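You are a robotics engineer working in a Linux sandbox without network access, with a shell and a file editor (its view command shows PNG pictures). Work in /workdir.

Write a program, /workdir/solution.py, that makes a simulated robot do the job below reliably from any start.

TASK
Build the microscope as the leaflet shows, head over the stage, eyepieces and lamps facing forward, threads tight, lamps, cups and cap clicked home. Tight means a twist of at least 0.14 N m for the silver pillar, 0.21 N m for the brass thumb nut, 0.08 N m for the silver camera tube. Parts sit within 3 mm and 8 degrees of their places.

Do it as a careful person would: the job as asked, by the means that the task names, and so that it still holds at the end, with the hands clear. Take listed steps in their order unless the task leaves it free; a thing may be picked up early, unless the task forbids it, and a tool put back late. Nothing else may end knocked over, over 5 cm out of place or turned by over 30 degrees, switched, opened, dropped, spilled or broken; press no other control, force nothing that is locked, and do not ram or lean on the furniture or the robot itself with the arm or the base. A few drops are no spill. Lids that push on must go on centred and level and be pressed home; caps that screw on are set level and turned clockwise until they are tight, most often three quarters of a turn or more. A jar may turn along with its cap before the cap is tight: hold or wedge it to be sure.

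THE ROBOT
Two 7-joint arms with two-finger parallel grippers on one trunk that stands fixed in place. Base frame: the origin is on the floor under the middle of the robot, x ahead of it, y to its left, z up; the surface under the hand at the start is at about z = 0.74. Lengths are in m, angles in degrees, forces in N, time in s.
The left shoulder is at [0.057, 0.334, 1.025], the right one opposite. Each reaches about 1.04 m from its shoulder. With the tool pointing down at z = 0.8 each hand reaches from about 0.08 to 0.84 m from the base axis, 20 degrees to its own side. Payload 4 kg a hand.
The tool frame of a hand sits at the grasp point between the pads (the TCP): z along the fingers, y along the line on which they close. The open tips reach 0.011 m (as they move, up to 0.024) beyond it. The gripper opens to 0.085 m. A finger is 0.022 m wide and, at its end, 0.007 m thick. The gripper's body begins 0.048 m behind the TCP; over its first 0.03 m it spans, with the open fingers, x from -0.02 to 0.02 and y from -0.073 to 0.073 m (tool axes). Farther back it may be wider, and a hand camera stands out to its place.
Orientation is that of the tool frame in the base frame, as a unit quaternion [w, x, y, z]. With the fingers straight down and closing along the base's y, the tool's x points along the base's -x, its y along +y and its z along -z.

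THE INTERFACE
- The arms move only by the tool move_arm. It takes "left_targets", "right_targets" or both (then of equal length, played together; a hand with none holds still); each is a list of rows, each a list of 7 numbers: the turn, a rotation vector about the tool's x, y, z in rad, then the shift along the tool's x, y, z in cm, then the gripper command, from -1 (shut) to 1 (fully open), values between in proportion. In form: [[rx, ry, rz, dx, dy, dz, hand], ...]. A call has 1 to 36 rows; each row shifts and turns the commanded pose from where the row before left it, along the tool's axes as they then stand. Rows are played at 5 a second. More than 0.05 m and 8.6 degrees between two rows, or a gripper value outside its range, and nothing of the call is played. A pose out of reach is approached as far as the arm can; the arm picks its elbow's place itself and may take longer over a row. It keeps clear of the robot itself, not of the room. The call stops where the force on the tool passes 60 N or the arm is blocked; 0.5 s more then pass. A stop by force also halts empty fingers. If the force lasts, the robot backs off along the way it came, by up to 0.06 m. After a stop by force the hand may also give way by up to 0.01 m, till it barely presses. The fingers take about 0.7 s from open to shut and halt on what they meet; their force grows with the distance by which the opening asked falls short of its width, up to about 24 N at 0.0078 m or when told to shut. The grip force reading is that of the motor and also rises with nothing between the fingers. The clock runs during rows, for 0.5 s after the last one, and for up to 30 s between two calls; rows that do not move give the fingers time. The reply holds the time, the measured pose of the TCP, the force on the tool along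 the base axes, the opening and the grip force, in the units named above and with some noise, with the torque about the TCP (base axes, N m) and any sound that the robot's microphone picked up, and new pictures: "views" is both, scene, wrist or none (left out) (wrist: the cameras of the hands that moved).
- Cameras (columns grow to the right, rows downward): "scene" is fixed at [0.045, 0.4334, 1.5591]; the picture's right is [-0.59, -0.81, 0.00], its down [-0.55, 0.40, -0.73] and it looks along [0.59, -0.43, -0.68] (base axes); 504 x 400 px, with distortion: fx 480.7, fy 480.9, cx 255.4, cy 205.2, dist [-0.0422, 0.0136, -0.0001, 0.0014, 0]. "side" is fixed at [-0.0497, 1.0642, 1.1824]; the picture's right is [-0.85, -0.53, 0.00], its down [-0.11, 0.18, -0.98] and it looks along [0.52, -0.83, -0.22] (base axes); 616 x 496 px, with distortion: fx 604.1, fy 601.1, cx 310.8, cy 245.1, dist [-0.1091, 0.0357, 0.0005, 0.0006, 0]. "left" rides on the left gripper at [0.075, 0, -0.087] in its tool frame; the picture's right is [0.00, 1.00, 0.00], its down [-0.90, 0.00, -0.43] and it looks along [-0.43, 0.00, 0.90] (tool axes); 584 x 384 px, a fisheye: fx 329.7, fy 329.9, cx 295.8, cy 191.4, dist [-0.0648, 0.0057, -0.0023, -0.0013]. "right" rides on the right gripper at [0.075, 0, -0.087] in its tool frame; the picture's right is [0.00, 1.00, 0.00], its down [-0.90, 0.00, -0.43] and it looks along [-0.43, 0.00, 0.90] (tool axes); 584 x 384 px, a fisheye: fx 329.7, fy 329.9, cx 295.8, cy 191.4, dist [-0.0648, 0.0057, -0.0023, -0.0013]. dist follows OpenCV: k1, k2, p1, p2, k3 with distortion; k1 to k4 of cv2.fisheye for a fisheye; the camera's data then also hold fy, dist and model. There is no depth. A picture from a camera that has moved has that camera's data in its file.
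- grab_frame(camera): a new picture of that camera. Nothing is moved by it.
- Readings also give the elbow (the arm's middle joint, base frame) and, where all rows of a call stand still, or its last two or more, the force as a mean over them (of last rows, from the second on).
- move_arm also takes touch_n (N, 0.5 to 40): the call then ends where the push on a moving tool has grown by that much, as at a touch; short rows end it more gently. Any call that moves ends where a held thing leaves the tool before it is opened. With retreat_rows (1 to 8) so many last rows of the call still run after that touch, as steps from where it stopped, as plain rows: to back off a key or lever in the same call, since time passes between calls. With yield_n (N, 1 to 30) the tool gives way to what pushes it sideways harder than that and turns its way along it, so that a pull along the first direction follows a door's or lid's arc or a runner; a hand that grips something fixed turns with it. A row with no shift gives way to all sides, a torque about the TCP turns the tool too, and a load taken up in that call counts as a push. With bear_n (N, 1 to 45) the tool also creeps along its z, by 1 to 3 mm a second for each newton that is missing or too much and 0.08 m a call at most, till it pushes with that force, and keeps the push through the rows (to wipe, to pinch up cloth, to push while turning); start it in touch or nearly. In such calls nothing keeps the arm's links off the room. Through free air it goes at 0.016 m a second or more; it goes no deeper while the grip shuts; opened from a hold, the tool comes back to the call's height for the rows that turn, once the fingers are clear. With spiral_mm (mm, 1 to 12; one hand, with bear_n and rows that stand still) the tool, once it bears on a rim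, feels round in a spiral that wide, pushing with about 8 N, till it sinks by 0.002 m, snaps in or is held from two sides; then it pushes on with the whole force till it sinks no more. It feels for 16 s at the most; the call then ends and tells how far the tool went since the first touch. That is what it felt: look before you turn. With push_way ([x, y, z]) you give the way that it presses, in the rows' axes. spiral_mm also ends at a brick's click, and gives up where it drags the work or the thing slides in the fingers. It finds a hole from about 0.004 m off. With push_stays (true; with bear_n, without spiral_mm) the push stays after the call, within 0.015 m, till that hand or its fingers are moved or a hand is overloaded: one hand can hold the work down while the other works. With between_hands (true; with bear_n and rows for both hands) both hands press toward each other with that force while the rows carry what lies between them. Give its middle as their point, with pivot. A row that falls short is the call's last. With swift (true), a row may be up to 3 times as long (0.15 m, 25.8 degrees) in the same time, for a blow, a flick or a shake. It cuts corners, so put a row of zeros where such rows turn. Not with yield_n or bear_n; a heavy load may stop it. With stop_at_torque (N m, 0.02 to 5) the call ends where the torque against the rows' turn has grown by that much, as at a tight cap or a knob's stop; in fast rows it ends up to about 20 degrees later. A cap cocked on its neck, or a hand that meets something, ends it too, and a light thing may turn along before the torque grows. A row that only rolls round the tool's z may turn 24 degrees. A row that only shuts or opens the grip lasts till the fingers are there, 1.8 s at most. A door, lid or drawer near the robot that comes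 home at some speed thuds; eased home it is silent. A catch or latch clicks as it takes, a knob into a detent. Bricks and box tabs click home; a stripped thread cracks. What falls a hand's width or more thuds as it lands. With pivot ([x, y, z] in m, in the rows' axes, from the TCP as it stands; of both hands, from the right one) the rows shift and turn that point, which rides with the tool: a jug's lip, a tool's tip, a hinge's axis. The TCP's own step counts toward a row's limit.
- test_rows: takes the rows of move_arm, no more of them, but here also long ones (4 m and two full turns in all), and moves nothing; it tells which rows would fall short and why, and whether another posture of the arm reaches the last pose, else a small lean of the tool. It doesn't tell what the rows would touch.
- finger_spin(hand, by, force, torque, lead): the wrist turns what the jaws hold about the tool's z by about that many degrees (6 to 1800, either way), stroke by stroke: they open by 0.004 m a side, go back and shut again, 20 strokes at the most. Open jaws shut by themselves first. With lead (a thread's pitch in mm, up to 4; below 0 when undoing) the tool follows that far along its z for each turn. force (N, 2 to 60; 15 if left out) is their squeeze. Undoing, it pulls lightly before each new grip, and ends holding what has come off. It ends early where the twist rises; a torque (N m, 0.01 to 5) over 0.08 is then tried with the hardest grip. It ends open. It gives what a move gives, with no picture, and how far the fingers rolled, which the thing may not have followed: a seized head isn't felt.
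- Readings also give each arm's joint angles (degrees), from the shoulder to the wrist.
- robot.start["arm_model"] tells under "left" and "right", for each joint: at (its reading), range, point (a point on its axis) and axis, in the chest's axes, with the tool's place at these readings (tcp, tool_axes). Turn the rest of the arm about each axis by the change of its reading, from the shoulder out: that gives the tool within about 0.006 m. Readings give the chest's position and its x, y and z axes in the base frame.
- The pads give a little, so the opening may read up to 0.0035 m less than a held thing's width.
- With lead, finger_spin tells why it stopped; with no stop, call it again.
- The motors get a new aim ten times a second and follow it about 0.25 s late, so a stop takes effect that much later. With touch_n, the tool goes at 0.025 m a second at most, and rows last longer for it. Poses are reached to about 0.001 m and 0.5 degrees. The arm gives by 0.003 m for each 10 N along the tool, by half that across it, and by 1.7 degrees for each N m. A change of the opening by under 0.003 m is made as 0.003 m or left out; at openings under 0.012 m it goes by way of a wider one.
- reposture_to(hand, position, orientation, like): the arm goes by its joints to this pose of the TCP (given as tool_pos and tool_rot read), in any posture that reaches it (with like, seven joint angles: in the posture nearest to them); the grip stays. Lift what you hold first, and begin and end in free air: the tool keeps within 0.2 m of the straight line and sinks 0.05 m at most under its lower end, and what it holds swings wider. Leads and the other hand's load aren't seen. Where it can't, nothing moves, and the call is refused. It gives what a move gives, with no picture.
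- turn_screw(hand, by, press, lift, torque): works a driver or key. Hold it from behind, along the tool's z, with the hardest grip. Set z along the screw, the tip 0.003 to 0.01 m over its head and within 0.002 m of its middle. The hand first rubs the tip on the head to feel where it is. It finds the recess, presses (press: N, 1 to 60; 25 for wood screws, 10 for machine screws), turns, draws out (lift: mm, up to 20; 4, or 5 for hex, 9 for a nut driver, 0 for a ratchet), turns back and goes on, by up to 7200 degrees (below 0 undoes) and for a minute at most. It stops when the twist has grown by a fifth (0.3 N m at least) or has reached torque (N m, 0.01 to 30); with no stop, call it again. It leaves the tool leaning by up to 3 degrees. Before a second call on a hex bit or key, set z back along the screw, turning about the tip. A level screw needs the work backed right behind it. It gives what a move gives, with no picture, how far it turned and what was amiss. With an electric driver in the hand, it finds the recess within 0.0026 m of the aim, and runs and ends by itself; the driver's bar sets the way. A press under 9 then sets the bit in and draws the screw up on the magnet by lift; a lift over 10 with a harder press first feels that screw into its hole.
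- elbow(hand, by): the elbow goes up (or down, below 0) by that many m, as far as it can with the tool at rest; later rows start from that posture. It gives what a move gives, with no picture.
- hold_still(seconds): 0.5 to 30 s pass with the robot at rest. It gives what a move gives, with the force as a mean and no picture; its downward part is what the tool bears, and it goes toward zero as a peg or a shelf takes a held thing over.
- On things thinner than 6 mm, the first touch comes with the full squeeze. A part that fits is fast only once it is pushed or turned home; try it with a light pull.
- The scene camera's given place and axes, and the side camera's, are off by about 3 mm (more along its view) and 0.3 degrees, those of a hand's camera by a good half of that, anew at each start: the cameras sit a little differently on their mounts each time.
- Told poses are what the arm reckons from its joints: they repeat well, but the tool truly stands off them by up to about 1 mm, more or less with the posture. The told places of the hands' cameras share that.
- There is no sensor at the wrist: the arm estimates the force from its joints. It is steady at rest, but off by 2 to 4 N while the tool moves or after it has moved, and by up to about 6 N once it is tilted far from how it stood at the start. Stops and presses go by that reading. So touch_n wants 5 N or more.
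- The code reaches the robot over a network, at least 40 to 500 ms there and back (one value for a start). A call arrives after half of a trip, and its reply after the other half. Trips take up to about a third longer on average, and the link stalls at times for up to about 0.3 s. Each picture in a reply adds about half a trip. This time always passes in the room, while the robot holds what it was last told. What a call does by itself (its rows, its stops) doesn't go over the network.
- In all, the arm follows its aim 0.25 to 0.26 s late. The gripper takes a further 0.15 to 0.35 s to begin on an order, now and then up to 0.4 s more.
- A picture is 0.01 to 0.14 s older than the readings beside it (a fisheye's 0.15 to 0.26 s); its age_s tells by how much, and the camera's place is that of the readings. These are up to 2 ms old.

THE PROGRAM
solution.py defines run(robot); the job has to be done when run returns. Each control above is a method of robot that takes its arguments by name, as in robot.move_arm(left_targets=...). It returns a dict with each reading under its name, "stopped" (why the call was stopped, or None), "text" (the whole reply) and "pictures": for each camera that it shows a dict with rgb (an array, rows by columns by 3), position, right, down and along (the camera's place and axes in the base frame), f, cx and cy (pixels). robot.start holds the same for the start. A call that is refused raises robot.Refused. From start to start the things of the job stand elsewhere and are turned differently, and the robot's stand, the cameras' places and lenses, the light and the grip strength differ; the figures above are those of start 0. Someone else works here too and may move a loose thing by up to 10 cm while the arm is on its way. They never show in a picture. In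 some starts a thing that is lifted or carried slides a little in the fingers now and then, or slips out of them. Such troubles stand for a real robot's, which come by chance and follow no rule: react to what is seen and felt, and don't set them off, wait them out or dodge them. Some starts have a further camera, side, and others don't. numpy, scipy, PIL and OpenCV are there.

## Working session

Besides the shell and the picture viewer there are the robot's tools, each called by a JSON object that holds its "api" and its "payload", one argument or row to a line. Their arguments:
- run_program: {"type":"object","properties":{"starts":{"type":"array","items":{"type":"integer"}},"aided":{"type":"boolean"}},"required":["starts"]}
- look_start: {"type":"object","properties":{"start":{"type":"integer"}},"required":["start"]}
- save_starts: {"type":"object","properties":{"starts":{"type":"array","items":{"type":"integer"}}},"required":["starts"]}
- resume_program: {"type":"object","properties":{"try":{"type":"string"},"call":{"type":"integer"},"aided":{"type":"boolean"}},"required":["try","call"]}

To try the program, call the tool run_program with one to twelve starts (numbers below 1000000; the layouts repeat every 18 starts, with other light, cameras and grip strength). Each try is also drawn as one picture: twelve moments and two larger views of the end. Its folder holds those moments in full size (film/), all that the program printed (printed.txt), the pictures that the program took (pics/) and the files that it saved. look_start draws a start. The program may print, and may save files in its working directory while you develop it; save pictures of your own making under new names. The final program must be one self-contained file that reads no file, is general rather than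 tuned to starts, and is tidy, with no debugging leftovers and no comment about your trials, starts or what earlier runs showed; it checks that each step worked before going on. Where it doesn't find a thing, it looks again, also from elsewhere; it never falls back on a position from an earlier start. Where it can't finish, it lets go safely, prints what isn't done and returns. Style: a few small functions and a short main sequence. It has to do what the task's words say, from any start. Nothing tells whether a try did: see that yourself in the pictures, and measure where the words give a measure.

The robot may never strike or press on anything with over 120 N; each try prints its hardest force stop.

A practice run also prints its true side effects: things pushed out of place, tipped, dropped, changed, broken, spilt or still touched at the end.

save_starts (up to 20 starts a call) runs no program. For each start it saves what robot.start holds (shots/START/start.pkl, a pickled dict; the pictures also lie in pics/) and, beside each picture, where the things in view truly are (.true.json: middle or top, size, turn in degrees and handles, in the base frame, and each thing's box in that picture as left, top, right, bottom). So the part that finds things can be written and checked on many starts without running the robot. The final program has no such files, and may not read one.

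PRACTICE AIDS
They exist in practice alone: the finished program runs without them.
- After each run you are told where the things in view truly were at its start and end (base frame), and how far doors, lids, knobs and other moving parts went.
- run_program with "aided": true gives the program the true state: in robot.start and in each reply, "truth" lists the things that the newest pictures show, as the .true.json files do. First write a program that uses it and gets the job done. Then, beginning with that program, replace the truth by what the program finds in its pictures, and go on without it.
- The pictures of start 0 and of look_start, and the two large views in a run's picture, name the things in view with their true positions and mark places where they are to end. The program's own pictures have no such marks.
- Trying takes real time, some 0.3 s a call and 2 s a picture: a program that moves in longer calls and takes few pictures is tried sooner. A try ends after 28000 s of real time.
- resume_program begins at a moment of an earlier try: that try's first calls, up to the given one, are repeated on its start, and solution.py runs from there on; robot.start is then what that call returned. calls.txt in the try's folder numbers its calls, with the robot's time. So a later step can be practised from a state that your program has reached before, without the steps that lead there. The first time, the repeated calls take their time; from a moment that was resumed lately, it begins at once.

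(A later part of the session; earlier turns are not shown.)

```bash
cd /workdir && cat src/d_sight.py
```

```text
# ---------------------------------------------------------------- seeing

def surface(level, colour):
    return placed([Box(colour, (150, 1100), (-900, 1200), (-50, 0))], pose(z=level))


TABLE_TOP = surface(TABLE, GREY)


class Picture:
    """A hand camera's picture, with the robot itself blanked out."""

    def __init__(self, shot, arm, robot_scene):
        turn = np.eye(4)
        turn[:3, :3] = Rotation.from_matrix(np.c_[shot["right"], shot["down"], shot["along"]]).as_matrix()
        self.arm, self.told = arm, shifted(turn, arm.T[:3, 3] - apply(turn, inv(LENS_PLACE)[:3, 3]))
        self.focus, self.centre = np.array([shot["f"], shot["fy"]]), np.array([shot["cx"], shot["cy"]])
        self.dist, self.rgb = np.array(shot["dist"], float), cv2.GaussianBlur(np.float32(shot["rgb"]), (0, 0), 0.6)
        self.grid = np.stack(np.meshgrid(*[np.arange(1.5, n, 4) for n in self.rgb.shape[1::-1]]), -1)
        flat = cv2.fisheye.undistortPoints((self.grid.reshape(-1, 1, 2) - self.centre) / self.focus, np.eye(3), self.dist)
        self.rays = unit(np.c_[flat[:, 0], np.ones(len(flat))])
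        self.rgb = self.blanked(robot_scene, 5).rgb

    def blanked(self, scene, margin=1):
        """A copy that shows nothing where the scene is, nor in the lens's dark corners."""
        hidden = (cast(scene, self.eye, self.rays @ self.T[:3, :3].T)[1] >= 0) | (self.rays[:, 2] < 0.5)
        hidden = cv2.resize(np.uint8(hidden).reshape(self.grid.shape[:2]), self.rgb.shape[1::-1])
        other = copy.copy(self)
        other.rgb = np.where(cv2.dilate(hidden, np.ones((2 * margin + 1,) * 2))[..., None], np.float32("nan"), self.rgb)
        return other

    @property
    def T(self):
        return self.told @ self.arm.mount

    @property
    def eye(self):
        return self.T[:3, 3]

    def project(self, points):
        x, y, z = np.moveaxis(apply(inv(self.T), points).astype(np.float32), -1, 0)
        out = np.hypot(x, y) + 1e-9
        off = np.minimum(np.arctan2(out, z), 1.4)
        scale = off * np.polyval(np.float32([*self.dist[::-1], 1]), off * off) / out
        return np.stack([x * scale, y * scale], -1) * np.float32(self.focus) + np.float32(self.centre)

    def sample(self, points):
        """The colours at which points of the room appear; nan where they are out of sight."""
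        spots = self.project(points).reshape(-1, 2)
        padded = np.resize(spots, (len(spots) // 1000 + 1, 1000, 2))
        colours = cv2.remap(self.rgb, padded, None, cv2.INTER_LINEAR, borderValue=(np.nan,) * 3)
        return colours.reshape(-1, 3)[:len(spots)].reshape(points.shape)

    def frames(self, points):
        return (abs(self.project(points) - self.centre) < self.centre + 10).all(-1)

    def shows(self, points):
        return np.isfinite(self.sample(np.asarray(points))[..., 0])


def tones(rgb):
    """Brightness and two hues, on a scale on which a change of the light only adds a constant."""
    return np.log(rgb + 20) @ np.float32([[0.33, 0.7, -0.6], [0.33, 0, 1.2], [0.33, -0.7, -0.6]])


def render(scene, eye, rays, gleam=False):
    """The depth, the expected colour and the shine that each ray meets; with gleam, metal mirrors the ceiling."""
    depth, which, normal = cast(scene, eye, rays)
    paint = np.array([solid.colour for solid, _ in scene] + [UNKNOWN])[which]
    mirrored = rays[:, 2] - 2 * dot(rays, normal) * normal[:, 2]
    metal = 0.7 + gleam * ((mirrored - 0.55) / 0.4).clip(0, 1) ** 2
    light = norm(normal) * np.maximum(0.5 + 0.5 * normal[:, 2].clip(0) ** 2, metal * paint[:, 3])
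    return depth, 138 * paint[:, :3] * light[:, None], paint[:, 3]


def visible_edges(picture, part, scene):
    """Edge points of a part, a step of one pixel across each, and the colours expected on both sides."""
    eye, found = picture.eye, []
    pixel = norm(part.T[:3, 3] - eye) / picture.focus[0]
    for solid, T in part.scene():
        edges = solid.edges(apply(inv(T), eye), max(3 * pixel, 0.03 * norm(solid.high - solid.low)))
        found.append(np.c_[apply(T, edges[:, :3]), edges[:, 3:] @ T[:3, :3].T])
    points, tangents = np.hsplit(np.vstack(found), 2)
    across = np.cross(unit(points - eye), tangents)
    keep = picture.shows(points) & (norm(across) > 0.3)
    points, far = points[keep], norm(points[keep] - eye)
    across = unit(across[keep]) * far[:, None] / picture.focus[0]
    rays = unit(np.vstack([points, points - 1.5 * across, points + 1.5 * across]) - eye)
    depth, colour, shine = (np.split(column, 3) for column in render(scene, eye, rays))
    contrast, matt = tones(colour[2]) - tones(colour[1]), shine[1] + shine[2] == 0
    contrast[~matt & (norm(contrast[:, 1:]) > 0.4), 0] = 0  # brass keeps its hue, but not its brightness
    contrast[~matt & (contrast[:, 0] != 0) & (norm(contrast) < 0.6)] = np.nan
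    outline = abs(np.minimum(depth[1], 9) - np.minimum(depth[2], 9)) > 0.006
    keep = (depth[0] > far - 0.0008) & ((norm(contrast) > 0.15) | np.isnan(contrast[:, 0]) & outline)
    step = np.where(abs(contrast[:, :1]) > 0, colour[2] - colour[1], np.nan)
    return points[keep], across[keep], step[keep], contrast[keep]


class Edges:
    """How strongly a picture shows a part's edges, at offsets across them of up to `reach` pixels."""

    def __init__(self, picture, part, scene, reach):
        self.picture, self.part = picture, part
        self.points, self.across, step, contrast = visible_edges(picture, part, scene)
        self.offsets = np.arange(-reach, reach + 0.1, 0.5)
        wider = np.arange(-reach - 1.5, reach + 1.6, 0.5)
        colours = picture.sample(self.points[:, None] + wider[:, None] * self.across[:, None])
        slope, seen = colours[:, 4:-2] - colours[:, 2:-4], tones(colours[:, 6:]) - tones(colours[:, :-6])
        seen[contrast[:, 0] == 0, :, 0] = 0
        unsure = np.isnan(contrast[:, :1])
        self.slope = np.nan_to_num(np.where(np.isnan(step[:, :1]), norm(slope), dot(slope, unit(step)[:, None])))
        alike = 2 * dot(seen, contrast[:, None]) / (dot(seen, seen) + dot(contrast, contrast)[:, None])
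        self.alike = np.where(unsure, np.minimum(norm(seen) / 0.3, 0.8), alike)
        self.weight = np.where(unsure[:, 0], 0.3, np.minimum(norm(contrast), 0.8))

    def match(self, expected, spread):
        """For each point the offset of the likeliest edge near the expected one, and how well that agrees."""
        before, here, after = self.slope[:, :-2], self.slope[:, 1:-1], self.slope[:, 2:]
        offset = self.offsets[1:-1] + 0.25 * (after - before) / np.maximum(2 * here - before - after, 0.01)
        merit = np.nan_to_num(self.alike[:, 1:-1]).clip(0) * (here >= before) * (here > after) * (here > 2)
        merit = merit / (1 + ((offset - expected[:, None]) / spread) ** 2)
        best = np.arange(len(merit)), merit.argmax(1)
        return np.where(merit[best] > 0, offset[best], 0), merit[best]

    def motion(self, frame, sigmas):
        """By how many pixels each point moves across its edge per unit of a frame's six freedoms."""
        pull = self.across / dot(self.across, self.across)[:, None]
        return np.c_[pull @ frame[:3, :3], np.cross(self.points - frame[:3, 3], pull) @ frame[:3, :3]] * sigmas


def freedom(shift, turn):
    """How far something may be off along and about three axes, given in mm and degrees."""
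    return np.r_[np.array(shift) * MM, np.radians(turn)]


def fit(pictures, parts, around, free, mounts=(), reaches=(7, 3)):
    """Moves things until their edges lie on those in the pictures; returns how well they then agree (0 to 1).

    `free` lists (part, frame, freedom) for what may move; `mounts` lists arms whose camera may sit askew.
    """
    total = np.zeros(6 * (len(free) + len(mounts)))
    askew = freedom((1.5, 1.5, 1.5), (0.3, 0.3, 0.3))
    for reach in reaches:
        scene = around + [solid for part in parts for solid in part.scene()]
        sets = [Edges(picture, part, scene, reach) for picture in pictures for part in parts]
        J = np.vstack([np.hstack([e.motion(frame, sigmas) * e.part.rides_on(part) for part, frame, sigmas in free]
                                 + [-e.motion(e.picture.T, askew) * (e.picture.arm is arm) for arm in mounts])
                       for e in sets])
        weight = np.concatenate([e.weight * 40 / (len(e.weight) + 40) for e in sets])
        ends, change = np.cumsum([len(e.weight) for e in sets])[:-1], 0 * total
        for spread in np.geomspace(reach / 1.5, reach / 3.5, 5):
            matches = [e.match(expected, spread) for e, expected in zip(sets, np.split(J @ change, ends))]
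            offset, merit = map(np.concatenate, zip(*matches))
            w = 4 * weight * merit / (1 + ((offset - J @ change) / spread) ** 2) / spread ** 2
            change = np.linalg.solve((J.T * w) @ J + np.eye(len(total)), J.T @ (w * offset) - total)
        total += change
        for (part, frame, sigmas), by in zip(free, change.reshape(-1, 6)):
            part.put(frame @ nudge(sigmas * by) @ inv(frame) @ part.T, part.parent)
        for arm, by in zip(mounts, change.reshape(-1, 6)[len(free):]):
            arm.mount = arm.mount @ nudge(askew * by)
    return float(weight @ merit / (weight.sum() + 1))


def flat_poses(spots):
    """Poses on the table for rows of x, y and yaw."""
    poses = np.tile(pose(z=TABLE), (len(spots), 1, 1))
    poses[:, :2, 3], poses[:, :3, :3] = spots[:, :2], Rotation.from_euler("z", spots[:, 2], True).as_matrix()
    return poses


class Template:
    """How parts that rest on a surface look from many sides: points on and beside them, and their tones."""

    def __init__(self, parts, ground):
        self.level, self.gleam = ground[0][1][2, 3], 30 < parts[0].tilt() < 150
        self.origin = pose(*(parts[0].middle() if self.gleam else parts[0].T[:3, 3])[:2], TABLE)
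        outline = np.vstack([apply(part.T, skin(SHAPES[part.kind])) for part in parts])
        scene = ground + [solid for part in parts for solid in part.scene()]
        centre, self.step = outline.mean(0), np.clip(np.ptp(outline, axis=0)[:2].min() / 7, 0.003, 0.018)
        self.centre, k = centre - self.origin[:3, 3], np.arange(48)
        self.sides = Rotation.from_euler("yz", np.c_[np.sqrt(k / 48) * 62, k * 137.5], True).as_matrix()
        views = [self.view(scene, outline, centre + 0.33 * side[:, 2], side) for side in self.sides]
        self.points, self.tones = (np.float32(column) for column in zip(*views))

    def view(self, scene, outline, eye, side):
        flat, margin = (outline - eye) @ side, 1.5 * self.step / 0.33
        flat = flat[:, :2] / -flat[:, 2:]
        shares = (np.arange(400)[:, None] * [0.7549, 0.5698] + 0.5) % 1
        flat = flat.min(0) - margin + shares * (np.ptp(flat, axis=0) + 2 * margin)
        rays = unit(np.c_[flat, -np.ones(len(flat))] @ side.T)
        depth, colour, _ = render(scene, eye, rays, self.gleam)
        on = np.flatnonzero(np.isfinite(depth) & (eye[2] + depth * rays[:, 2] > self.level + 0.0005))
        apart = norm(flat[:, None] - flat[on])
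        used = np.resize(np.flatnonzero((apart.min(1) < 1.3 * margin) & np.isfinite(colour[:, 0])), 120)
        points = eye + depth[on[apart.argmin(1)], None] * rays
        return points[used] - self.origin[:3, 3], tones(colour[used])

    def likeness(self, pictures, spots, used=120):
        """For each spot (x, y, yaw) how much the pictures look as if the parts stood there (1 at best)."""
        poses, total, views = flat_poses(spots).astype(np.float32), np.zeros(len(spots)), np.full(len(spots), 0.5)
        turns, places = poses[:, :3, :3], poses[:, :3, 3]
        for picture in pictures:
            near = np.flatnonzero(picture.frames(places + turns @ self.centre))
            toward = ((picture.eye - places[near])[:, None] @ turns[near])[:, 0] - self.centre
            side = (toward @ self.sides[:, :, 2].T).argmax(1)
            seen = tones(picture.sample(self.points[side, :used] @ turns[near].swapaxes(1, 2) + places[near, None]))
            there = np.isfinite(seen[..., :1])
            count = np.float32(there.sum(1, keepdims=True) + 1e-6)
            a, b = ((v - v.sum(1, keepdims=True) / count) * there
                    for v in (np.nan_to_num(seen), self.tones[side, :used] * there))
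            weight = (count[:, 0, 0] / used) ** 2
            total[near] += weight * 2 * (a * b).sum((1, 2)) / ((a * a + b * b).sum((1, 2)) + 0.002 * used)
            views[near] += weight
        return total / views


def search(pictures, parts, low, high, turns, count=4, ground=TABLE_TOP):
    """The likeliest poses of parts[0], which bears the others, if it rests as it does now anywhere in an area."""
    template = Template(parts, ground)
    step = np.array([template.step, template.step, np.ptp(turns) / len(turns)])
    spots = np.stack(np.meshgrid(*[np.arange(a, b, step[0]) for a, b in zip(low, high)], turns), -1).reshape(-1, 3)
    for used in (10, 32):
        spots = spots[np.argsort(-template.likeness(pictures, spots, used))[:len(spots) // 10 + 200]]
    around = np.unique((np.array(list(np.ndindex(3, 3, 3))) - 1) * step, axis=0)
    rating, found = template.likeness(pictures, spots), []
    for _ in range(count):
        best = spots[rating.argmax()]
        rating[(norm(spots[:, :2] - best[:2]) < 4 * step[0]) & (abs(wrap(spots[:, 2] - best[2])) < 45)] = -1
        for finer in (around / 2, around / 2, around / 4, around / 4):
            best = best + finer[template.likeness(pictures, best + finer).argmax()]
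        found.append(best)
    return flat_poses(np.array(found)) @ inv(template.origin) @ parts[0].T


class Surprise:
    """What a picture shows that a known scene does not account for."""

    def __init__(self, picture, scene):
        def blur(values):
            return cv2.GaussianBlur(values.reshape(*picture.grid.shape[:2], 3), (0, 0), 8).reshape(-1, 3)

        self.eye, rays = picture.eye, picture.rays @ picture.T[:3, :3].T
        depth, colour, _ = render(scene, self.eye, rays)
        seen = cv2.resize(picture.rgb, picture.grid.shape[1::-1], interpolation=cv2.INTER_AREA).reshape(-1, 3)
        rest = tones(seen) - tones(colour)
        there = np.isfinite(rest[:, 0])
        rest -= np.median(rest[there], 0) if there.any() else 0
        plain = np.repeat(norm(rest)[:, None] < 0.25, 3, 1) * 1.0
        rest -= blur(np.nan_to_num(rest) * plain) / (blur(plain) + 0.05)
        self.rays, self.depth, self.known, self.rest = rays[there], depth[there], tones(colour[there]), rest[there]

    def explained(self, scene):
        """How much of it some further solids account for, and how much they would if they really were there."""
        def misfit(difference):
            return np.log1p(dot(difference, difference) / 0.04)

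        centres, radii = map(np.array, zip(*[ball(*solid) for solid in scene]))
        offset, radius = centres.mean(0) - self.eye, (norm(centres - centres.mean(0)) + radii).max()
        near = np.flatnonzero(self.rays @ offset > np.sqrt(max(offset @ offset - radius ** 2, 0)))
        depth, colour, shine = render(scene, self.eye, self.rays[near], gleam=True)
        on = depth < self.depth[near] + 0.002
        rest, known, colour = self.rest[near[on]], self.known[near[on]], colour[on]
        dull = np.where(shine[on, None] == 1, np.minimum(colour, colour * 105 / colour[:, :1]), colour)
        left = np.minimum(misfit(rest + known - tones(colour)), misfit(rest + known - tones(dull)) + 0.1)
        shaded = rest - 0.5 * rest.clip(-0.4, 0) * [1, 0, 0]  # a little darkness may be a mere shadow
        return (misfit(shaded) - left).sum(), misfit(tones(dull) - known).sum()
```

```bash
cd /workdir && cat src/e_plan.py
```

```text
# ---------------------------------------------------------------- the bench

class Bench:
    """The robot, the room and the parts, as they are believed to stand."""

    def __init__(self, robot):
        self.robot, self.parts, self.wall = robot, [], -0.54
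        self.arms = [Arm(robot, side) for side in ("right", "left")]

    def all(self, kind):
        return [part for part in self.parts if part.kind == kind]

    def one(self, kind):
        return self.all(kind)[0]

    def riding(self, bearer):
        return [part for part in self.parts if part.rides_on(bearer)]

    def free_arms(self):
        return [arm for arm in self.arms if not arm.steadies and not self.riding(arm)]

    def other(self, arm):
        return self.arms[arm is self.arms[0]]

    def scene(self, without=()):
        return TABLE_TOP + [solid for part in self.parts if part not in without for solid in part.scene()]

    def obstacles(self, arm, without=()):
        """All that an arm has to keep clear of; the other arm is at rest unless it steadies something."""
        room = [Box(UNKNOWN, (-400, 1200), (self.wall / MM, -1500), (0, 2000)),
                Box(UNKNOWN, (1020, 1200), (-1000, 1200), (0, 2000)),
                Box(UNKNOWN, (-200, 170), (-220, 220), (0, 1150)), Box(UNKNOWN, (-200, 130), (-120, 120), (0, 1600))]
        other = self.other(arm)
        return self.scene([*without, *self.riding(arm)]) + placed(room, np.eye(4)) + other.body(not other.steadies)

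    def look(self, arm):
        reply = self.robot.grab_frame(camera=arm.side)
        shot = reply["pictures"][arm.side]
        dbg_look(self, arm, shot, reply.get("truth"))  # DBG
        return Picture(shot, arm, placed(hand_shape(arm.width), arm.T) + self.other(arm).body())


# ---------------------------------------------------------------- grips

BACK = 0.05  # a hand comes to a grip, and leaves it, along its own axis over this length
ALL_ROUND = range(0, 360, 15)


@dataclass
class Grip:
    """The tool's pose in a part's frame, the part's width there, and how unwelcome the grip is."""
    T: np.ndarray
    width: float
    cost: float

    @property
    def opening(self):
        return min(self.width + 0.012, OPEN)


def pinch(point, width, beyond, tilts, turns=(0,), cost=0.0):
    """Grips round a point of a part, with the finger tips so many mm beyond it."""
    depth = at(z=beyond - finger_reach(width * MM) / MM)
    return [Grip(at(*point, turn, tilt) @ DOWN @ depth, width * MM, cost + (tilt / 60) ** 2 + 0.3 * (tilt < 0))
            for tilt in tilts for turn in turns]


def nip(floor, width, tilts, cost=0.0):
    """Grips on a flat part, with the lowest corner of the fingers `floor` mm over its underside."""
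    return [Grip(at(z=floor + 5 * np.sin(np.radians(tilt)), pitch=tilt) @ DOWN
                 @ at(6 * np.sign(tilt), 0, -finger_reach(width * MM) / MM), width * MM, cost + tilt / 15)
            for tilt in tilts]


ANY_TILT = (-45, -30, -15, 0, 15, 30, 45, 60, 75, 90)
GRIPS = {
    "base": [Grip(at(-75, yaw=turn) @ grip.T, grip.width, grip.cost)
             for grip in nip(24, 42, (0, 15, 30)) for turn in ALL_ROUND],
    "plate": nip(1.2, 58, (0, 10, 20)),
    "clip": pinch((0, 0, 18.5), 12.8, 9.5, (0, 15, 30, 45), ALL_ROUND),
    "pillar": pinch((0, 0, 128), 25, 13.5, ANY_TILT),
    "lamp": pinch((0, 0, 16.5), 22, 9, (45, 60, 70), ALL_ROUND)
    + pinch((17, 0, 80), 17.6, 15, (-30, -15, 0, 15, 30), (0, 180), cost=4),
    "sleeve": pinch((0, 0, 80), 34, 12, ANY_TILT),
    "ring": nip(-2, 40, (0, 10, 20, 30)) + nip(0.7, 40, (0, 10), cost=3),
    "focus arm": pinch((52, 0, 25), 70, 14, (*ANY_TILT, 105, 120), (0, 180)),
    "washer": nip(-2.5, 34, (0, 10, 20, 30)) + nip(0.5, 34, (0, 10), cost=3),
    "nut": nip(2.5, 31.4, (0, 15, 30, 45)),
    "cap": nip(2.5, 15.8, (0, 15, 30, 45)),
    "head": pinch((0, 0, 104), 56, 11.5, (-5, 0, 5), (90, 270))
    + [grip for s in BOTH for grip in pinch((0, 18 * s, 97), 56, 13, (75, 82), (90 * s,), cost=2)]
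    + pinch((0, 0, 62), 62, 12, (75,), ALL_ROUND, cost=3) + pinch((0, 0, 66), 62, 12, (82, 90), ALL_ROUND, cost=3),
    "tube": pinch((0, 0, 36), 29, 12, ANY_TILT),
    "camera": pinch((0, 0, 39), 43.6, 11, ANY_TILT),
    "eyepiece": pinch((0, 0, 39), 28.8, 10, ANY_TILT),
    "cup": nip(3, 36, (0, 15, 30, 45, 55)),
}
HEAD_HOLDS = [grip for s in BOTH for grip in pinch((0, 34 * s, 100), 56, 13, (75, 90), (90 * s,))
              + pinch((0, 34 * s, 100), 56, 13, (-75, -90), (-90 * s,))]
RING_HOLDS = pinch((115, 0, 11), 69, 8, (-30, -15, 0, 15, 30), (0, 180))
# By these round stretches (from, to and width in mm) a part is taken when it has fallen over.
STRETCHES = {"clip": (15.3, 22, 12.8), "pillar": (60, 95, 25), "lamp": (0, 26, 22), "sleeve": (30, 95, 34),
             "nut": (3, 14, 31.4), "cap": (0, 13, 15.8), "head": (52, 90, 62), "tube": (10, 48, 29),
             "camera": (23, 52, 43.6), "eyepiece": (20, 44, 28.8), "cup": (0, 15.7, 36)}
ROUND = {"plate", "pillar", "sleeve", "ring", "washer", "nut", "cap", "tube", "camera", "eyepiece", "cup"}


def alike(kind, T):
    """Poses in which a part fills the same space as at T."""
    turns = [0] if kind not in ROUND else ALL_ROUND if abs(T[2, 2]) > 0.7 else [0, 180]
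    return np.array([T @ pose(yaw=turn) for turn in turns])


def grips_for(part):
    """The grips to try on a part; on one that has fallen over, all that come from above with level fingers."""
    if part.tilt() < 30 or part.kind not in STRETCHES:
        return GRIPS[part.kind]
    (low, high, width), outline = STRETCHES[part.kind], skin(SHAPES[part.kind], 0.003)
    floor, reach, grips = apply(part.T, outline)[:, 2].min(), finger_reach(width * MM), []
    level = np.degrees(np.arctan2(part.T[2, 1], part.T[2, 0])) * (part.kind not in ROUND)
    for z, beyond in itertools.product(np.linspace(low, high, 5), (-2, 0.5, 3, 6, 10)):
        for grip in pinch((0, 0, z), width, beyond, range(-150, 151, 15), (level, level + 180)):
            tool, (x, _, depth) = part.T @ grip.T, apply(inv(grip.T), np.outer(np.arange(low, high), UP) * MM).T
            padded = np.arange(low, high)[(abs(x) < 0.011) & (depth < reach - 0.001) & (depth > reach - 0.03)]
            corner = apply(tool, [[s * 0.011, 0, reach] for s in BOTH])[:, 2].min()
            if len(padded) >= 4 and tool[2, 2] < -0.4 and corner > floor + 0.0005:
                cost = 12 / len(padded) + abs(padded.mean() - outline[:, 2].mean() / MM) / 25 + 2 / (3 + beyond)
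                grips.append(Grip(grip.T, grip.width, cost))
    return grips + GRIPS[part.kind]


@functools.cache
def hand_patches(width_mm):
    """The surface of the hand, less the ends of the fingers, which may come close to things."""
    solids = hand_shape(width_mm * MM)
    points = np.vstack([skin(solids[:1] + solids[6:], 0.008), skin(solids[1:6], 0.018)])
    points[:, 2] = np.minimum(points[:, 2], finger_reach(width_mm * MM) - 0.003)
    return patches(points)


@functools.cache
def part_patches(kind):
    return patches(skin(SHAPES[kind], 0.012))


def link_room(scene, joints):
    """How far the upper arm's end, the forearm and the wrist stay from the scene in each posture."""
    shares = np.linspace(0, 1, 6)[:, None]
    points = [joints[:, a, None] * (1 - shares) + joints[:, b, None] * shares for a, b in ((3, 5), (5, 6))]
    return clearance(scene, np.concatenate(points, 1), LINK)


def crowding(room, least, ample):
    """The cost of passing near things: nothing with ample room, forbidden with less than the least."""
    return np.where(room < least, np.inf, np.maximum(1 - room / ample, 0) ** 2)


def rate(arm, scene, stations, opening):
    """What it costs an arm to take its hand through each row of stations (rows x poses)."""
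    wrist_up = (stations @ pose(z=-0.14))[..., 2, 3] > TABLE + 0.04
    cost = np.where(((arm.span(stations) < SPAN) & wrist_up).all(1), 0.0, np.inf)
    left = np.flatnonzero(cost == 0)
    if len(left):
        lead = arm.within_reach(glide(arm.rest, stations[left, 0], np.linspace(0.1, 0.9, 8)))
        q, joints, strain = (v[:, 8:] for v in arm.follow(arm.rest_joints, np.concatenate([lead, stations[left]], 1)))
        room = link_room(scene, joints.reshape(-1, 7, 3)).reshape(len(left), -1)
        cost[left] = np.where(strain.max(1) < 1, 3 * strain.max(1), np.inf) + 5 * crowding(room, 0.008, 0.03).max(1)
        cost[left] += 0.5 * (q[..., :3:2] ** 2).sum(2).max(1)
        left = np.flatnonzero(np.isfinite(cost))
    if len(left):
        room = room_left(scene, stations[left].reshape(-1, 4, 4), hand_patches(round(opening / MM)))
        cost[left] += 0.3 * crowding(room, 0.002, 0.015).reshape(len(left), -1).sum(1)
    return cost


def rate_grips(arm, scene, grips, poses, lift):
    """The cost of each grip on a part at each of the poses, if the part is to come or go by the vector `lift`."""
    cost = np.full((len(grips), len(poses)), np.inf)
    for opening in {grip.opening for grip in grips}:
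        rows = [k for k, grip in enumerate(grips) if grip.opening == opening]
        tools = np.concatenate([poses @ grips[k].T for k in rows])
        stations = np.stack([tools @ pose(z=-BACK), tools, shifted(tools, lift)], 1)
        cost[rows] = rate(arm, scene, stations, opening).reshape(len(rows), -1)
    return cost


def fitting(kind, grips):
    """The cost of each grip, with that of the fingers coming near the part's own edges."""
    part = placed(SHAPES[kind], np.eye(4))
    rooms = [room_left(part, np.array([grip.T @ pose(z=-back) for back in (0, 0.015, 0.03)]),
                       hand_patches(round(grip.opening / MM))).min() for grip in grips]
    return np.array([grip.cost for grip in grips]) + 2 * crowding(np.array(rooms), 0.0, 0.006)


@dataclass(order=True)
class Plan:
    """Which arm takes a part by which grip, and the part's poses to go with it at the start and at the goal."""
    cost: float
    arm: Arm = field(compare=False)
    grip: Grip = field(compare=False)
    start: np.ndarray = field(compare=False)
    goal: np.ndarray = field(compare=False)


def plan_grip(bench, part, grips, goals=None, lift=0.0 * UP, arms=None):
    """The best way to grip a part and, if goals are given, to bring it to one of them from `lift` away."""
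    starts, plans = alike(part.kind, part.T), []
    for arm in arms or bench.free_arms():
        scene = bench.obstacles(arm, [part])
        taking = rate_grips(arm, scene, grips, starts, (0.0 if goals is None else 0.025) * UP)
        good = np.flatnonzero(np.isfinite(taking.min(1)))
        if len(good):
            chosen = [grips[k] for k in good]
            giving = np.zeros((len(good), 1)) if goals is None else rate_grips(arm, scene, chosen, goals, lift)
            cost = fitting(part.kind, chosen) + taking[good].min(1) + giving.min(1)
            k = cost.argmin()
            goal = None if goals is None else goals[giving[k].argmin()]
            plans.append(Plan(cost[k], arm, chosen[k], starts[taking[good[k]].argmin()], goal))
    return min((plan for plan in plans if np.isfinite(plan.cost)), default=None)


# ---------------------------------------------------------------- ways through free air

def detours(arm, goal):
    """Lists of stops on the way to a goal, from the straight way to wide ones."""
    def over(T, z):
        return arm.within_reach(shifted(T, max(z - T[2, 3], 0) * UP))
    yield [goal]
    for z in (0.9, 0.96, 1.02, 1.08, 1.14):
        if z > min(arm.T[2, 3], goal[2, 3]):
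            yield [over(arm.T, z), over(goal, z), goal]
    chance = np.random.default_rng(0)
    for _ in range(40):
        z = chance.uniform(0.9, 1.15)
        first, last = (over(T @ pose(z=-chance.uniform(0, 0.08)), chance.uniform(0.75, z)) for T in (arm.T, goal))
        middle = glide(first, np.array([last, arm.rest]), [chance.uniform()])[chance.integers(2), 0]
        yield [first, over(shifted(middle, chance.normal(0, 0.06, 3)), z), last, goal]


def risk(arm, scene, sets, way):
    """By how much a way overtaxes the arm or comes too near to things; at most 1 for a good way."""
    poses = np.concatenate([arm.T[None], way])
    _, joints, strain = (v[0] for v in arm.follow(arm.q, poses[None]))
    gone = np.r_[0, np.cumsum(gap(poses[1:], poses[:-1]))]
    worst = (strain / np.maximum(1, strain[0] * 1.2 - 5 * gone)).max()
    for room in (room_left(scene, poses, sets), link_room(scene, joints)[:, None]):
        wanted = np.minimum(room[0] - 0.002 + 0.2 * gone[:, None], room[-1] - 0.002 + 0.2 * (gone[-1] - gone)[:, None])
        worst = max(worst, 1 + (np.minimum(wanted, 0.025) - room).max() / 0.01)
    return worst


def find_way(bench, arm, goal):
    """The first good way to a goal, or else the least risky one, as its risk and its legs."""
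    scene, sets, ways = bench.obstacles(arm), hand_patches(round(max(arm.width, arm.opening) / MM)), []
    for part in bench.riding(arm):
        sets = np.vstack([sets, apply(inv(arm.T) @ part.T, part_patches(part.kind))])
    for stops in detours(arm, goal):
        ends = list(zip([arm.T] + stops, stops))
        turning = np.argmax([norm(turn_of(inv(A) @ B)) for A, B in ends])
        for long_way in (False, True):
            legs = [steps(A, B, long_way=long_way and k == turning) for k, (A, B) in enumerate(ends)]
            legs = [arm.within_reach(leg) for leg, (A, B) in zip(legs, ends) if not np.allclose(A, B, atol=0.002)]
            ways.append((risk(arm, scene, sets, np.concatenate(legs + [goal[None]])), legs))
            if ways[-1][0] <= 1:
                return ways[-1]
    return min(ways, key=lambda way: way[0])


def travel(bench, arm, goal):
    """Takes a hand, with what it holds, through free air to a pose; an idle other hand makes way first."""
    other = bench.other(arm)
    if goal is not arm.rest and not other.steadies and gap(other.T, other.rest) > 0.01:
        travel(bench, other, other.rest)
    danger, legs = find_way(bench, arm, goal)
    dbg(f"   way {arm.side[0]} risk {danger:.2f} legs {[len(leg) for leg in legs]}", dbg_way(bench, arm, legs, goal)) if danger > 1 else 0  # DBG
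    if danger > 3:
        raise Trouble(f"the {arm.side} arm finds no free way")
    for leg in legs:
        arm.sweep(leg)
    arm.go(goal)
```

```bash
cd /workdir && cat src/f_find.py
```

```text
# ---------------------------------------------------------------- finding the parts

KIT = ["head", "focus arm", "foot", "sleeve", "camera", "nut", "eyepiece", "eyepiece", "cup", "cup", "tube", "cap"]
BORNE = {"tray": ON_TRAY, "foot": [("pillar", at(z=8))]}
TABLE_AREA = np.array([[0.28, -0.7], [1.0, 0.66]])
LEVEL, ANY_WAY = freedom((5, 5, 0), (0, 0, 5)), freedom((2, 2, 2), (6, 6, 5))
SURE = 0.55  # the rating at which a search for a part ends
# The agreement with a picture at which a part counts as seen; shiny and grey parts have faint edges.
PLAIN = collections.defaultdict(lambda: 0.17, base=0.3, pillar=0.1, tube=0.12, cup=0.12, washer=0.14, cap=0.14)


def overview(bench):
    """Pictures of the whole table from both hands."""
    height, pictures = max([1.0] + [part.T[2, 3] + 0.18 for part in bench.parts if part.built_in]), []
    for arm in bench.free_arms():
        arm.opening, side = 0.0, np.sign(arm.shoulder[1])
        for x, y, tilt in ((0.45, 0.4, 0), (0.53, 0.4, 15), (0.7, 0.4, 25), (0.7, 0.13, 25), (0.53, 0.13, 15), (0.45, 0.13, 0)):
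            travel(bench, arm, arm.within_reach(pose(x, side * y, height, 180, tilt) @ DOWN))
            pictures.append(bench.look(arm))
    return pictures


def close_look(bench, point, arms, turns=ALL_ROUND):
    """A picture of a point from near by."""
    aims = np.array([pose(*point, turn, tilt) @ DOWN @ pose(z=-back)
                     for back in (0.1, 0.16, 0.22) for tilt in (0, 20, 40) for turn in turns])
    costs = [rate(arm, bench.obstacles(arm), aims[:, None], 0.0) + 0.5 * (np.arange(len(aims)) // len(turns)) for arm in arms]
    which, k = np.unravel_index(np.argmin(costs), np.shape(costs))
    if np.isinf(costs[which][k]):
        return []
    arms[which].opening = 0.0
    travel(bench, arms[which], aims[k])
    return [bench.look(arms[which])]


def look_around(bench, point):
    """Pictures of a point from up to three sides."""
    return [picture for first in (60, 150, 240) for picture in close_look(bench, point, bench.free_arms(), range(first, first + 75, 15))]


def on_table(part, shift=5.0, turn=5.0):
    """The freedom of a part that rests on the table."""
    return part, pose(*part.T[:3, 3]), freedom((shift, shift, 0), (0, 0, turn))


def best_of(bench, pictures, part, candidates, play=LEVEL):
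    """Fits a part from each candidate pose and leaves it where it agrees best; returns that agreement."""
    group, results = bench.riding(part), []
    around, outline = bench.scene(group), part_patches(part.kind).reshape(-1, 3)
    for T in candidates:
        part.put(T, part.parent)
        near = sorted((p for p in pictures if p.shows(apply(T, outline)).mean() > 0.12), key=lambda p: norm(p.eye - T[:3, 3]))
        free = [(part, T if part.built_in else pose(*apply(T, outline.mean(0))), play)]
        results.append((fit(near[:4], group, around, free, reaches=(10, 5)) if near else 0.0, part.T))
    agreement, T = max(results, key=lambda result: result[0])
    part.put(T, part.parent)
    dbg(f"   {part.kind} {T[:3, 3].round(3)} {yaw_of(T):.0f} tilt {angle(T[:3, 2], UP):.0f}", np.round(sorted(r[0] for r in results)[::-1][:3], 2)) if sys._getframe(1).f_code.co_name != 'ranking' else 0  # DBG
    return agreement


def spot(bench, pictures, kind):
    """Finds a part of the kit, with what it bears, and adds it to the bench; returns the pictures without it."""
    part = Part(kind, pose(0.6, 0, TABLE))
    group = [part] + [Part(name, part.T @ place, part) for name, place in BORNE.get(kind, [])]
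    bench.parts += group
    if kind == "leaflet":
        best_of(bench, pictures, part, search(pictures, group, (0.78, -0.35), (0.93, 0.35), [0], count=10))
        candidates = [part.T @ pose(y=y) for y in np.arange(-0.3, 0.3, 0.02)]
    else:
        candidates = search(pictures, group, *TABLE_AREA, [0] if kind in ROUND | {"foot"} else ALL_ROUND)
    best_of(bench, pictures, part, candidates)
    return [picture.blanked([solid for member in group for solid in member.scene()]) for picture in pictures]


def calibrate(bench, pictures, reaches):
    """Fits all that is known, and the way the cameras sit on the hands, to the pictures."""
    parts = [part for part in bench.parts if part.kind != "leaflet"]
    free = [on_table(part, 3, 2) for part in parts if part.parent is None]
    agreement = fit(pictures, parts, bench.scene(parts), free, bench.arms, reaches)
    dbg(f"calibrate {agreement:.2f}", *[dbg_off(np.eye(4), arm.mount) + ' ;' for arm in bench.arms])  # DBG


def survey(bench):
    """Finds the parts of the kit and the leaflet, and calibrates the cameras on them."""
    bench.parts = []
    pictures = overview(bench)
    unexplained = spot(bench, spot(bench, pictures, "base"), "tray")
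    calibrate(bench, pictures, (12, 6, 3))
    for kind in KIT + ["leaflet"]:
        unexplained = spot(bench, unexplained, kind)
    bench.wall = min([bench.wall] + [part.T[1, 3] - 0.13 for part in bench.parts])
    for arm in bench.arms[::-1]:
        for turns in (range(75, 135, 15), range(240, 300, 15)):
            pictures += close_look(bench, apply(bench.one("base").T, [0, 0, 0.022]), [arm], turns)
    calibrate(bench, pictures, (7, 3))
    bench.one("base").built_in = True


def sight(bench, pictures, part):
    """Fits a part, and all that it stands on, to new pictures; returns which of them is missing, if any."""
    root, firm = part.root(), part.built_in and any(arm.steadies for arm in bench.arms)
    group = bench.riding(root)
    free = [on_table(root, *(1, 0.3) if firm else (2, 1) if root.built_in else (4, 3))]
    free += [(other, other.T, freedom(np.array([0.6, 0.6, 0]) * (other.kind == "head"), (0, 0, 3)))
             for other in group if other is not root and other.kind not in ROUND and not firm]
    before = part.T  # DBG
    whole = fit(pictures, group, bench.scene(group), free, reaches=(12, 6, 3))
    if not part.built_in:
        fit(pictures, [part], bench.scene([part]), [on_table(part, 1, 2)])
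    place = part.place
    own = fit(pictures[-1:], [part], bench.scene([part]), [on_table(part, 0.5, 0)], reaches=(3,))
    part.place = place
    dbg(f"   sight[{len(DBG['looks']) - 1}] {part.kind} {whole:.2f} {own:.2f} :", dbg_off(before, part.T))  # DBG
    if whole < (0.22 if root.built_in else 0.11):
        return root
    return part if own < PLAIN[part.kind] and part.kind != "base" else None


# ---------------------------------------------------------------- finding a part that has fallen or been moved

@functools.cache
def resting_poses(kind):
    """The poses in which a part can rest on a level surface at the origin, from upright to upside down."""
    if kind not in STRETCHES and kind != "focus arm":
        return [np.eye(4)]
    points = skin(SHAPES[kind], 0.002)
    hull, poses = ConvexHull(points), []
    rocking = np.array([(pose(yaw=turn) @ pose(pitch=2))[:3, 2] for turn in ([0, 180] if kind in ROUND else ALL_ROUND)])
    for down in sorted(hull.equations[:, :3], key=lambda down: down[2]):
        down = np.r_[norm(down[:2]), 0, down[2]] if kind in ROUND else down
        T = nudge(np.r_[0, 0, 0, unit(np.cross(down, -UP) + [0, 1e-9, 0]) * np.radians(angle(down, -UP))])
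        corners = apply(T, points[hull.vertices] - points.mean(0))
        stable = (corners @ rocking.T).min(0).max() < corners[:, 2].min()
        if stable and all(angle(T[2, :3], other[2, :3]) > 12 for other in poses):
            poses.append(shifted(T, -apply(T, points)[:, 2].min() * UP))
    return poses[:-1] if kind in ("tube", "sleeve", "pillar") else poses


def places_to_try(bench, pictures, part, area):
    """Likely poses of a part in an area, resting in any way on the table, on the tray or on the base."""
    group, candidates, grounds = bench.riding(part), [], [(area, TABLE_TOP)]
    for bearer in (bench.one("tray"), bench.one("base")) if len(group) == 1 and part.kind != "base" else ():
        board = SHAPES[bearer.kind][0]
        corners = apply(bearer.T, skin([board]))[:, :2]
        shared = np.array([np.maximum(corners.min(0), area[0]), np.minimum(corners.max(0), area[1])])
        grounds += [(shared, surface(TABLE + board.high[2], board.colour))] * int((shared[0] < shared[1]).all())
    for (where, ground), rest in itertools.product(grounds, resting_poses(part.kind)):
        part.put(pose(0.6, 0, ground[0][1][2, 3]) @ rest, None)
        turns = [0] if part.kind in ROUND | {"foot"} and abs(rest[2, 2]) > 0.99 else ALL_ROUND
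        candidates += list(search(pictures, group, *where, turns, 3, ground))
    return candidates


class Evidence:
    """What some pictures tell about the pose of a part that may not be where it was."""

    def __init__(self, bench, pictures, part):
        self.bench, self.pictures, self.part, self.group = bench, pictures, part, bench.riding(part)
        self.outline, around = skin(SHAPES[part.kind], 0.005), bench.scene(self.group)
        self.surprises = [Surprise(picture, around) for picture in pictures]
        self.ground = [solid for solid in around if ball(*solid)[0][2] < TABLE + 0.021]

    def floats(self, T):
        """By how much the part would hang over the low things under it."""
        points = apply(T, self.outline)
        eye = points.mean(0) + 5 * UP
        return (cast(self.ground, eye, unit(points - eye))[0] - norm(points - eye)).min(initial=0.1)

    def explained(self, T):
        """How much of the pictures the part accounts for at a pose, and how much it should."""
        self.part.put(T, self.part.parent)
        scene = [solid for member in self.group for solid in member.scene()]
        return np.sum([surprise.explained(scene) for surprise in self.surprises] + [(0, 20)], 0)

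    def merit(self, T):
        found, due = self.explained(T)
        return found - due * min(abs(self.floats(T)), 0.012) * 15

    def improved(self, T, rounds):
        """A pose after so many ever smaller moves by chance, of which only those for the better are kept."""
        chance, best, middle = np.random.default_rng(0), self.merit(T), self.outline.mean(0)
        play = np.r_[0.005, 0.005, 0.002, np.full(3, 0.007 / norm(self.outline - middle).max())]
        for size in np.geomspace(1, 0.15, rounds):
            frame = pose(*apply(T, middle))
            other = frame @ nudge(size * play * chance.normal(size=6) * chance.integers(2, size=6)) @ inv(frame) @ T
            other = shifted(other, UP * -self.floats(other) * chance.integers(2))
            merit = self.merit(other)
            if merit > best:
                T, best = other, merit
        return T

    def ranking(self, expected, area, guesses=()):
        """Ratings and poses, the best first: of the expected ones, and of any in an area, resting or leaning."""
        others = [solid for other in self.bench.parts if other not in self.group and other.kind not in ("base", "tray")
                  for solid in other.scene()]
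        resting = places_to_try(self.bench, [picture.blanked(others) for picture in self.pictures], self.part, area)
        resting = sorted(resting, key=self.merit, reverse=True)[:12]
        tries = [(T, LEVEL, 0.05) for T in expected] + [(T, LEVEL, -0.05 * (1 - T[2, 2])) for T in resting]
        if len(self.group) == 1 and self.part.kind != "base":
            leaning = sorted((self.improved(T, 50) for T in [*guesses, *resting[:8]]), key=self.merit, reverse=True)[:3]
            tries += [(self.improved(T, 120), ANY_WAY, -0.1 - 0.05 * (1 - T[2, 2])) for T in leaning]
        due, results = np.median([self.explained(T)[1] for T in resting[:5]]), []
        for T, play, bonus in tries:
            agreement = best_of(self.bench, self.pictures, self.part, [T], play)
            T = self.part.T
            misses = sum(gap(T, miss) < 0.008 and angle(T[:3, 2], miss[:3, 2]) < 20 for miss in self.part.misses)
            found, own_due = self.explained(T)
            bonus -= (bonus <= 0) * 15 * min(abs(self.floats(T)), 0.012)
            results.append((agreement + 0.7 * found / max(due, own_due) + bonus - 0.12 * misses, T))
            DBG['why'][T.tobytes()] = f"{agreement:.2f} {found:.0f}/{own_due:.0f} {bonus:.2f}"  # DBG
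        return sorted(results, key=lambda result: -result[0])


def find_again(bench, part):
    """Looks for a part near its last place and then all over the table; tells whether it had stayed in place."""
    dbg("find_again", part.kind, part.T[:3, 3].round(3), dbg_times())  # DBG
    last, parent, pictures, findings = part.T, part.parent, [], []
    for area in (last[:2, 3] + [[-0.17], [0.17]], TABLE_AREA):
        pictures += overview(bench) if area is TABLE_AREA else look_around(bench, last[:3, 3] + 0.1 * UP)
        guesses = Evidence(bench, pictures, part).ranking([last] + part.likely, area)
        for _ in range(2):
            guesses = [(rating, T) for rating, T in guesses if all(gap(T, seen) > 0.05 for _, seen in findings)]
            if guesses and guesses[0][0] > 0.25 and not any(rating > SURE for rating, _ in findings):
                dbg_pose("guess", part, *guesses[0])  # DBG
                part.put(guesses[0][1], parent)
                middle = part.middle() if part.tilt() > 30 else part.T[:3, 3]
                near = Evidence(bench, look_around(bench, part.middle()) or pictures, part)
                expected = [T for T in [last] + part.likely if gap(T, guesses[0][1]) < 0.02]
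                findings.append(near.ranking(expected, middle[:2] + [[-0.05], [0.05]], [guesses[0][1]])[0])
                dbg_pose("found", part, *findings[-1])  # DBG
        part.put(last, parent)
        if any(rating > SURE for rating, _ in findings):
            break
    rating, T = max(findings, key=lambda finding: finding[0], default=(0, last))
    if rating < 0.6 * SURE:
        raise Trouble(f"the {part.kind} is nowhere to be seen")
    stayed = gap(T, last) < 0.005 and angle(T[:3, 2], last[:3, 2]) < 15
    part.put(last if stayed and parent else T, parent if stayed else None)
    part.built_in, part.in_doubt = part.built_in and part.parent is parent, False
    bench.wall = min(bench.wall, part.middle()[1] - 0.09)
    return bool(stayed)
```

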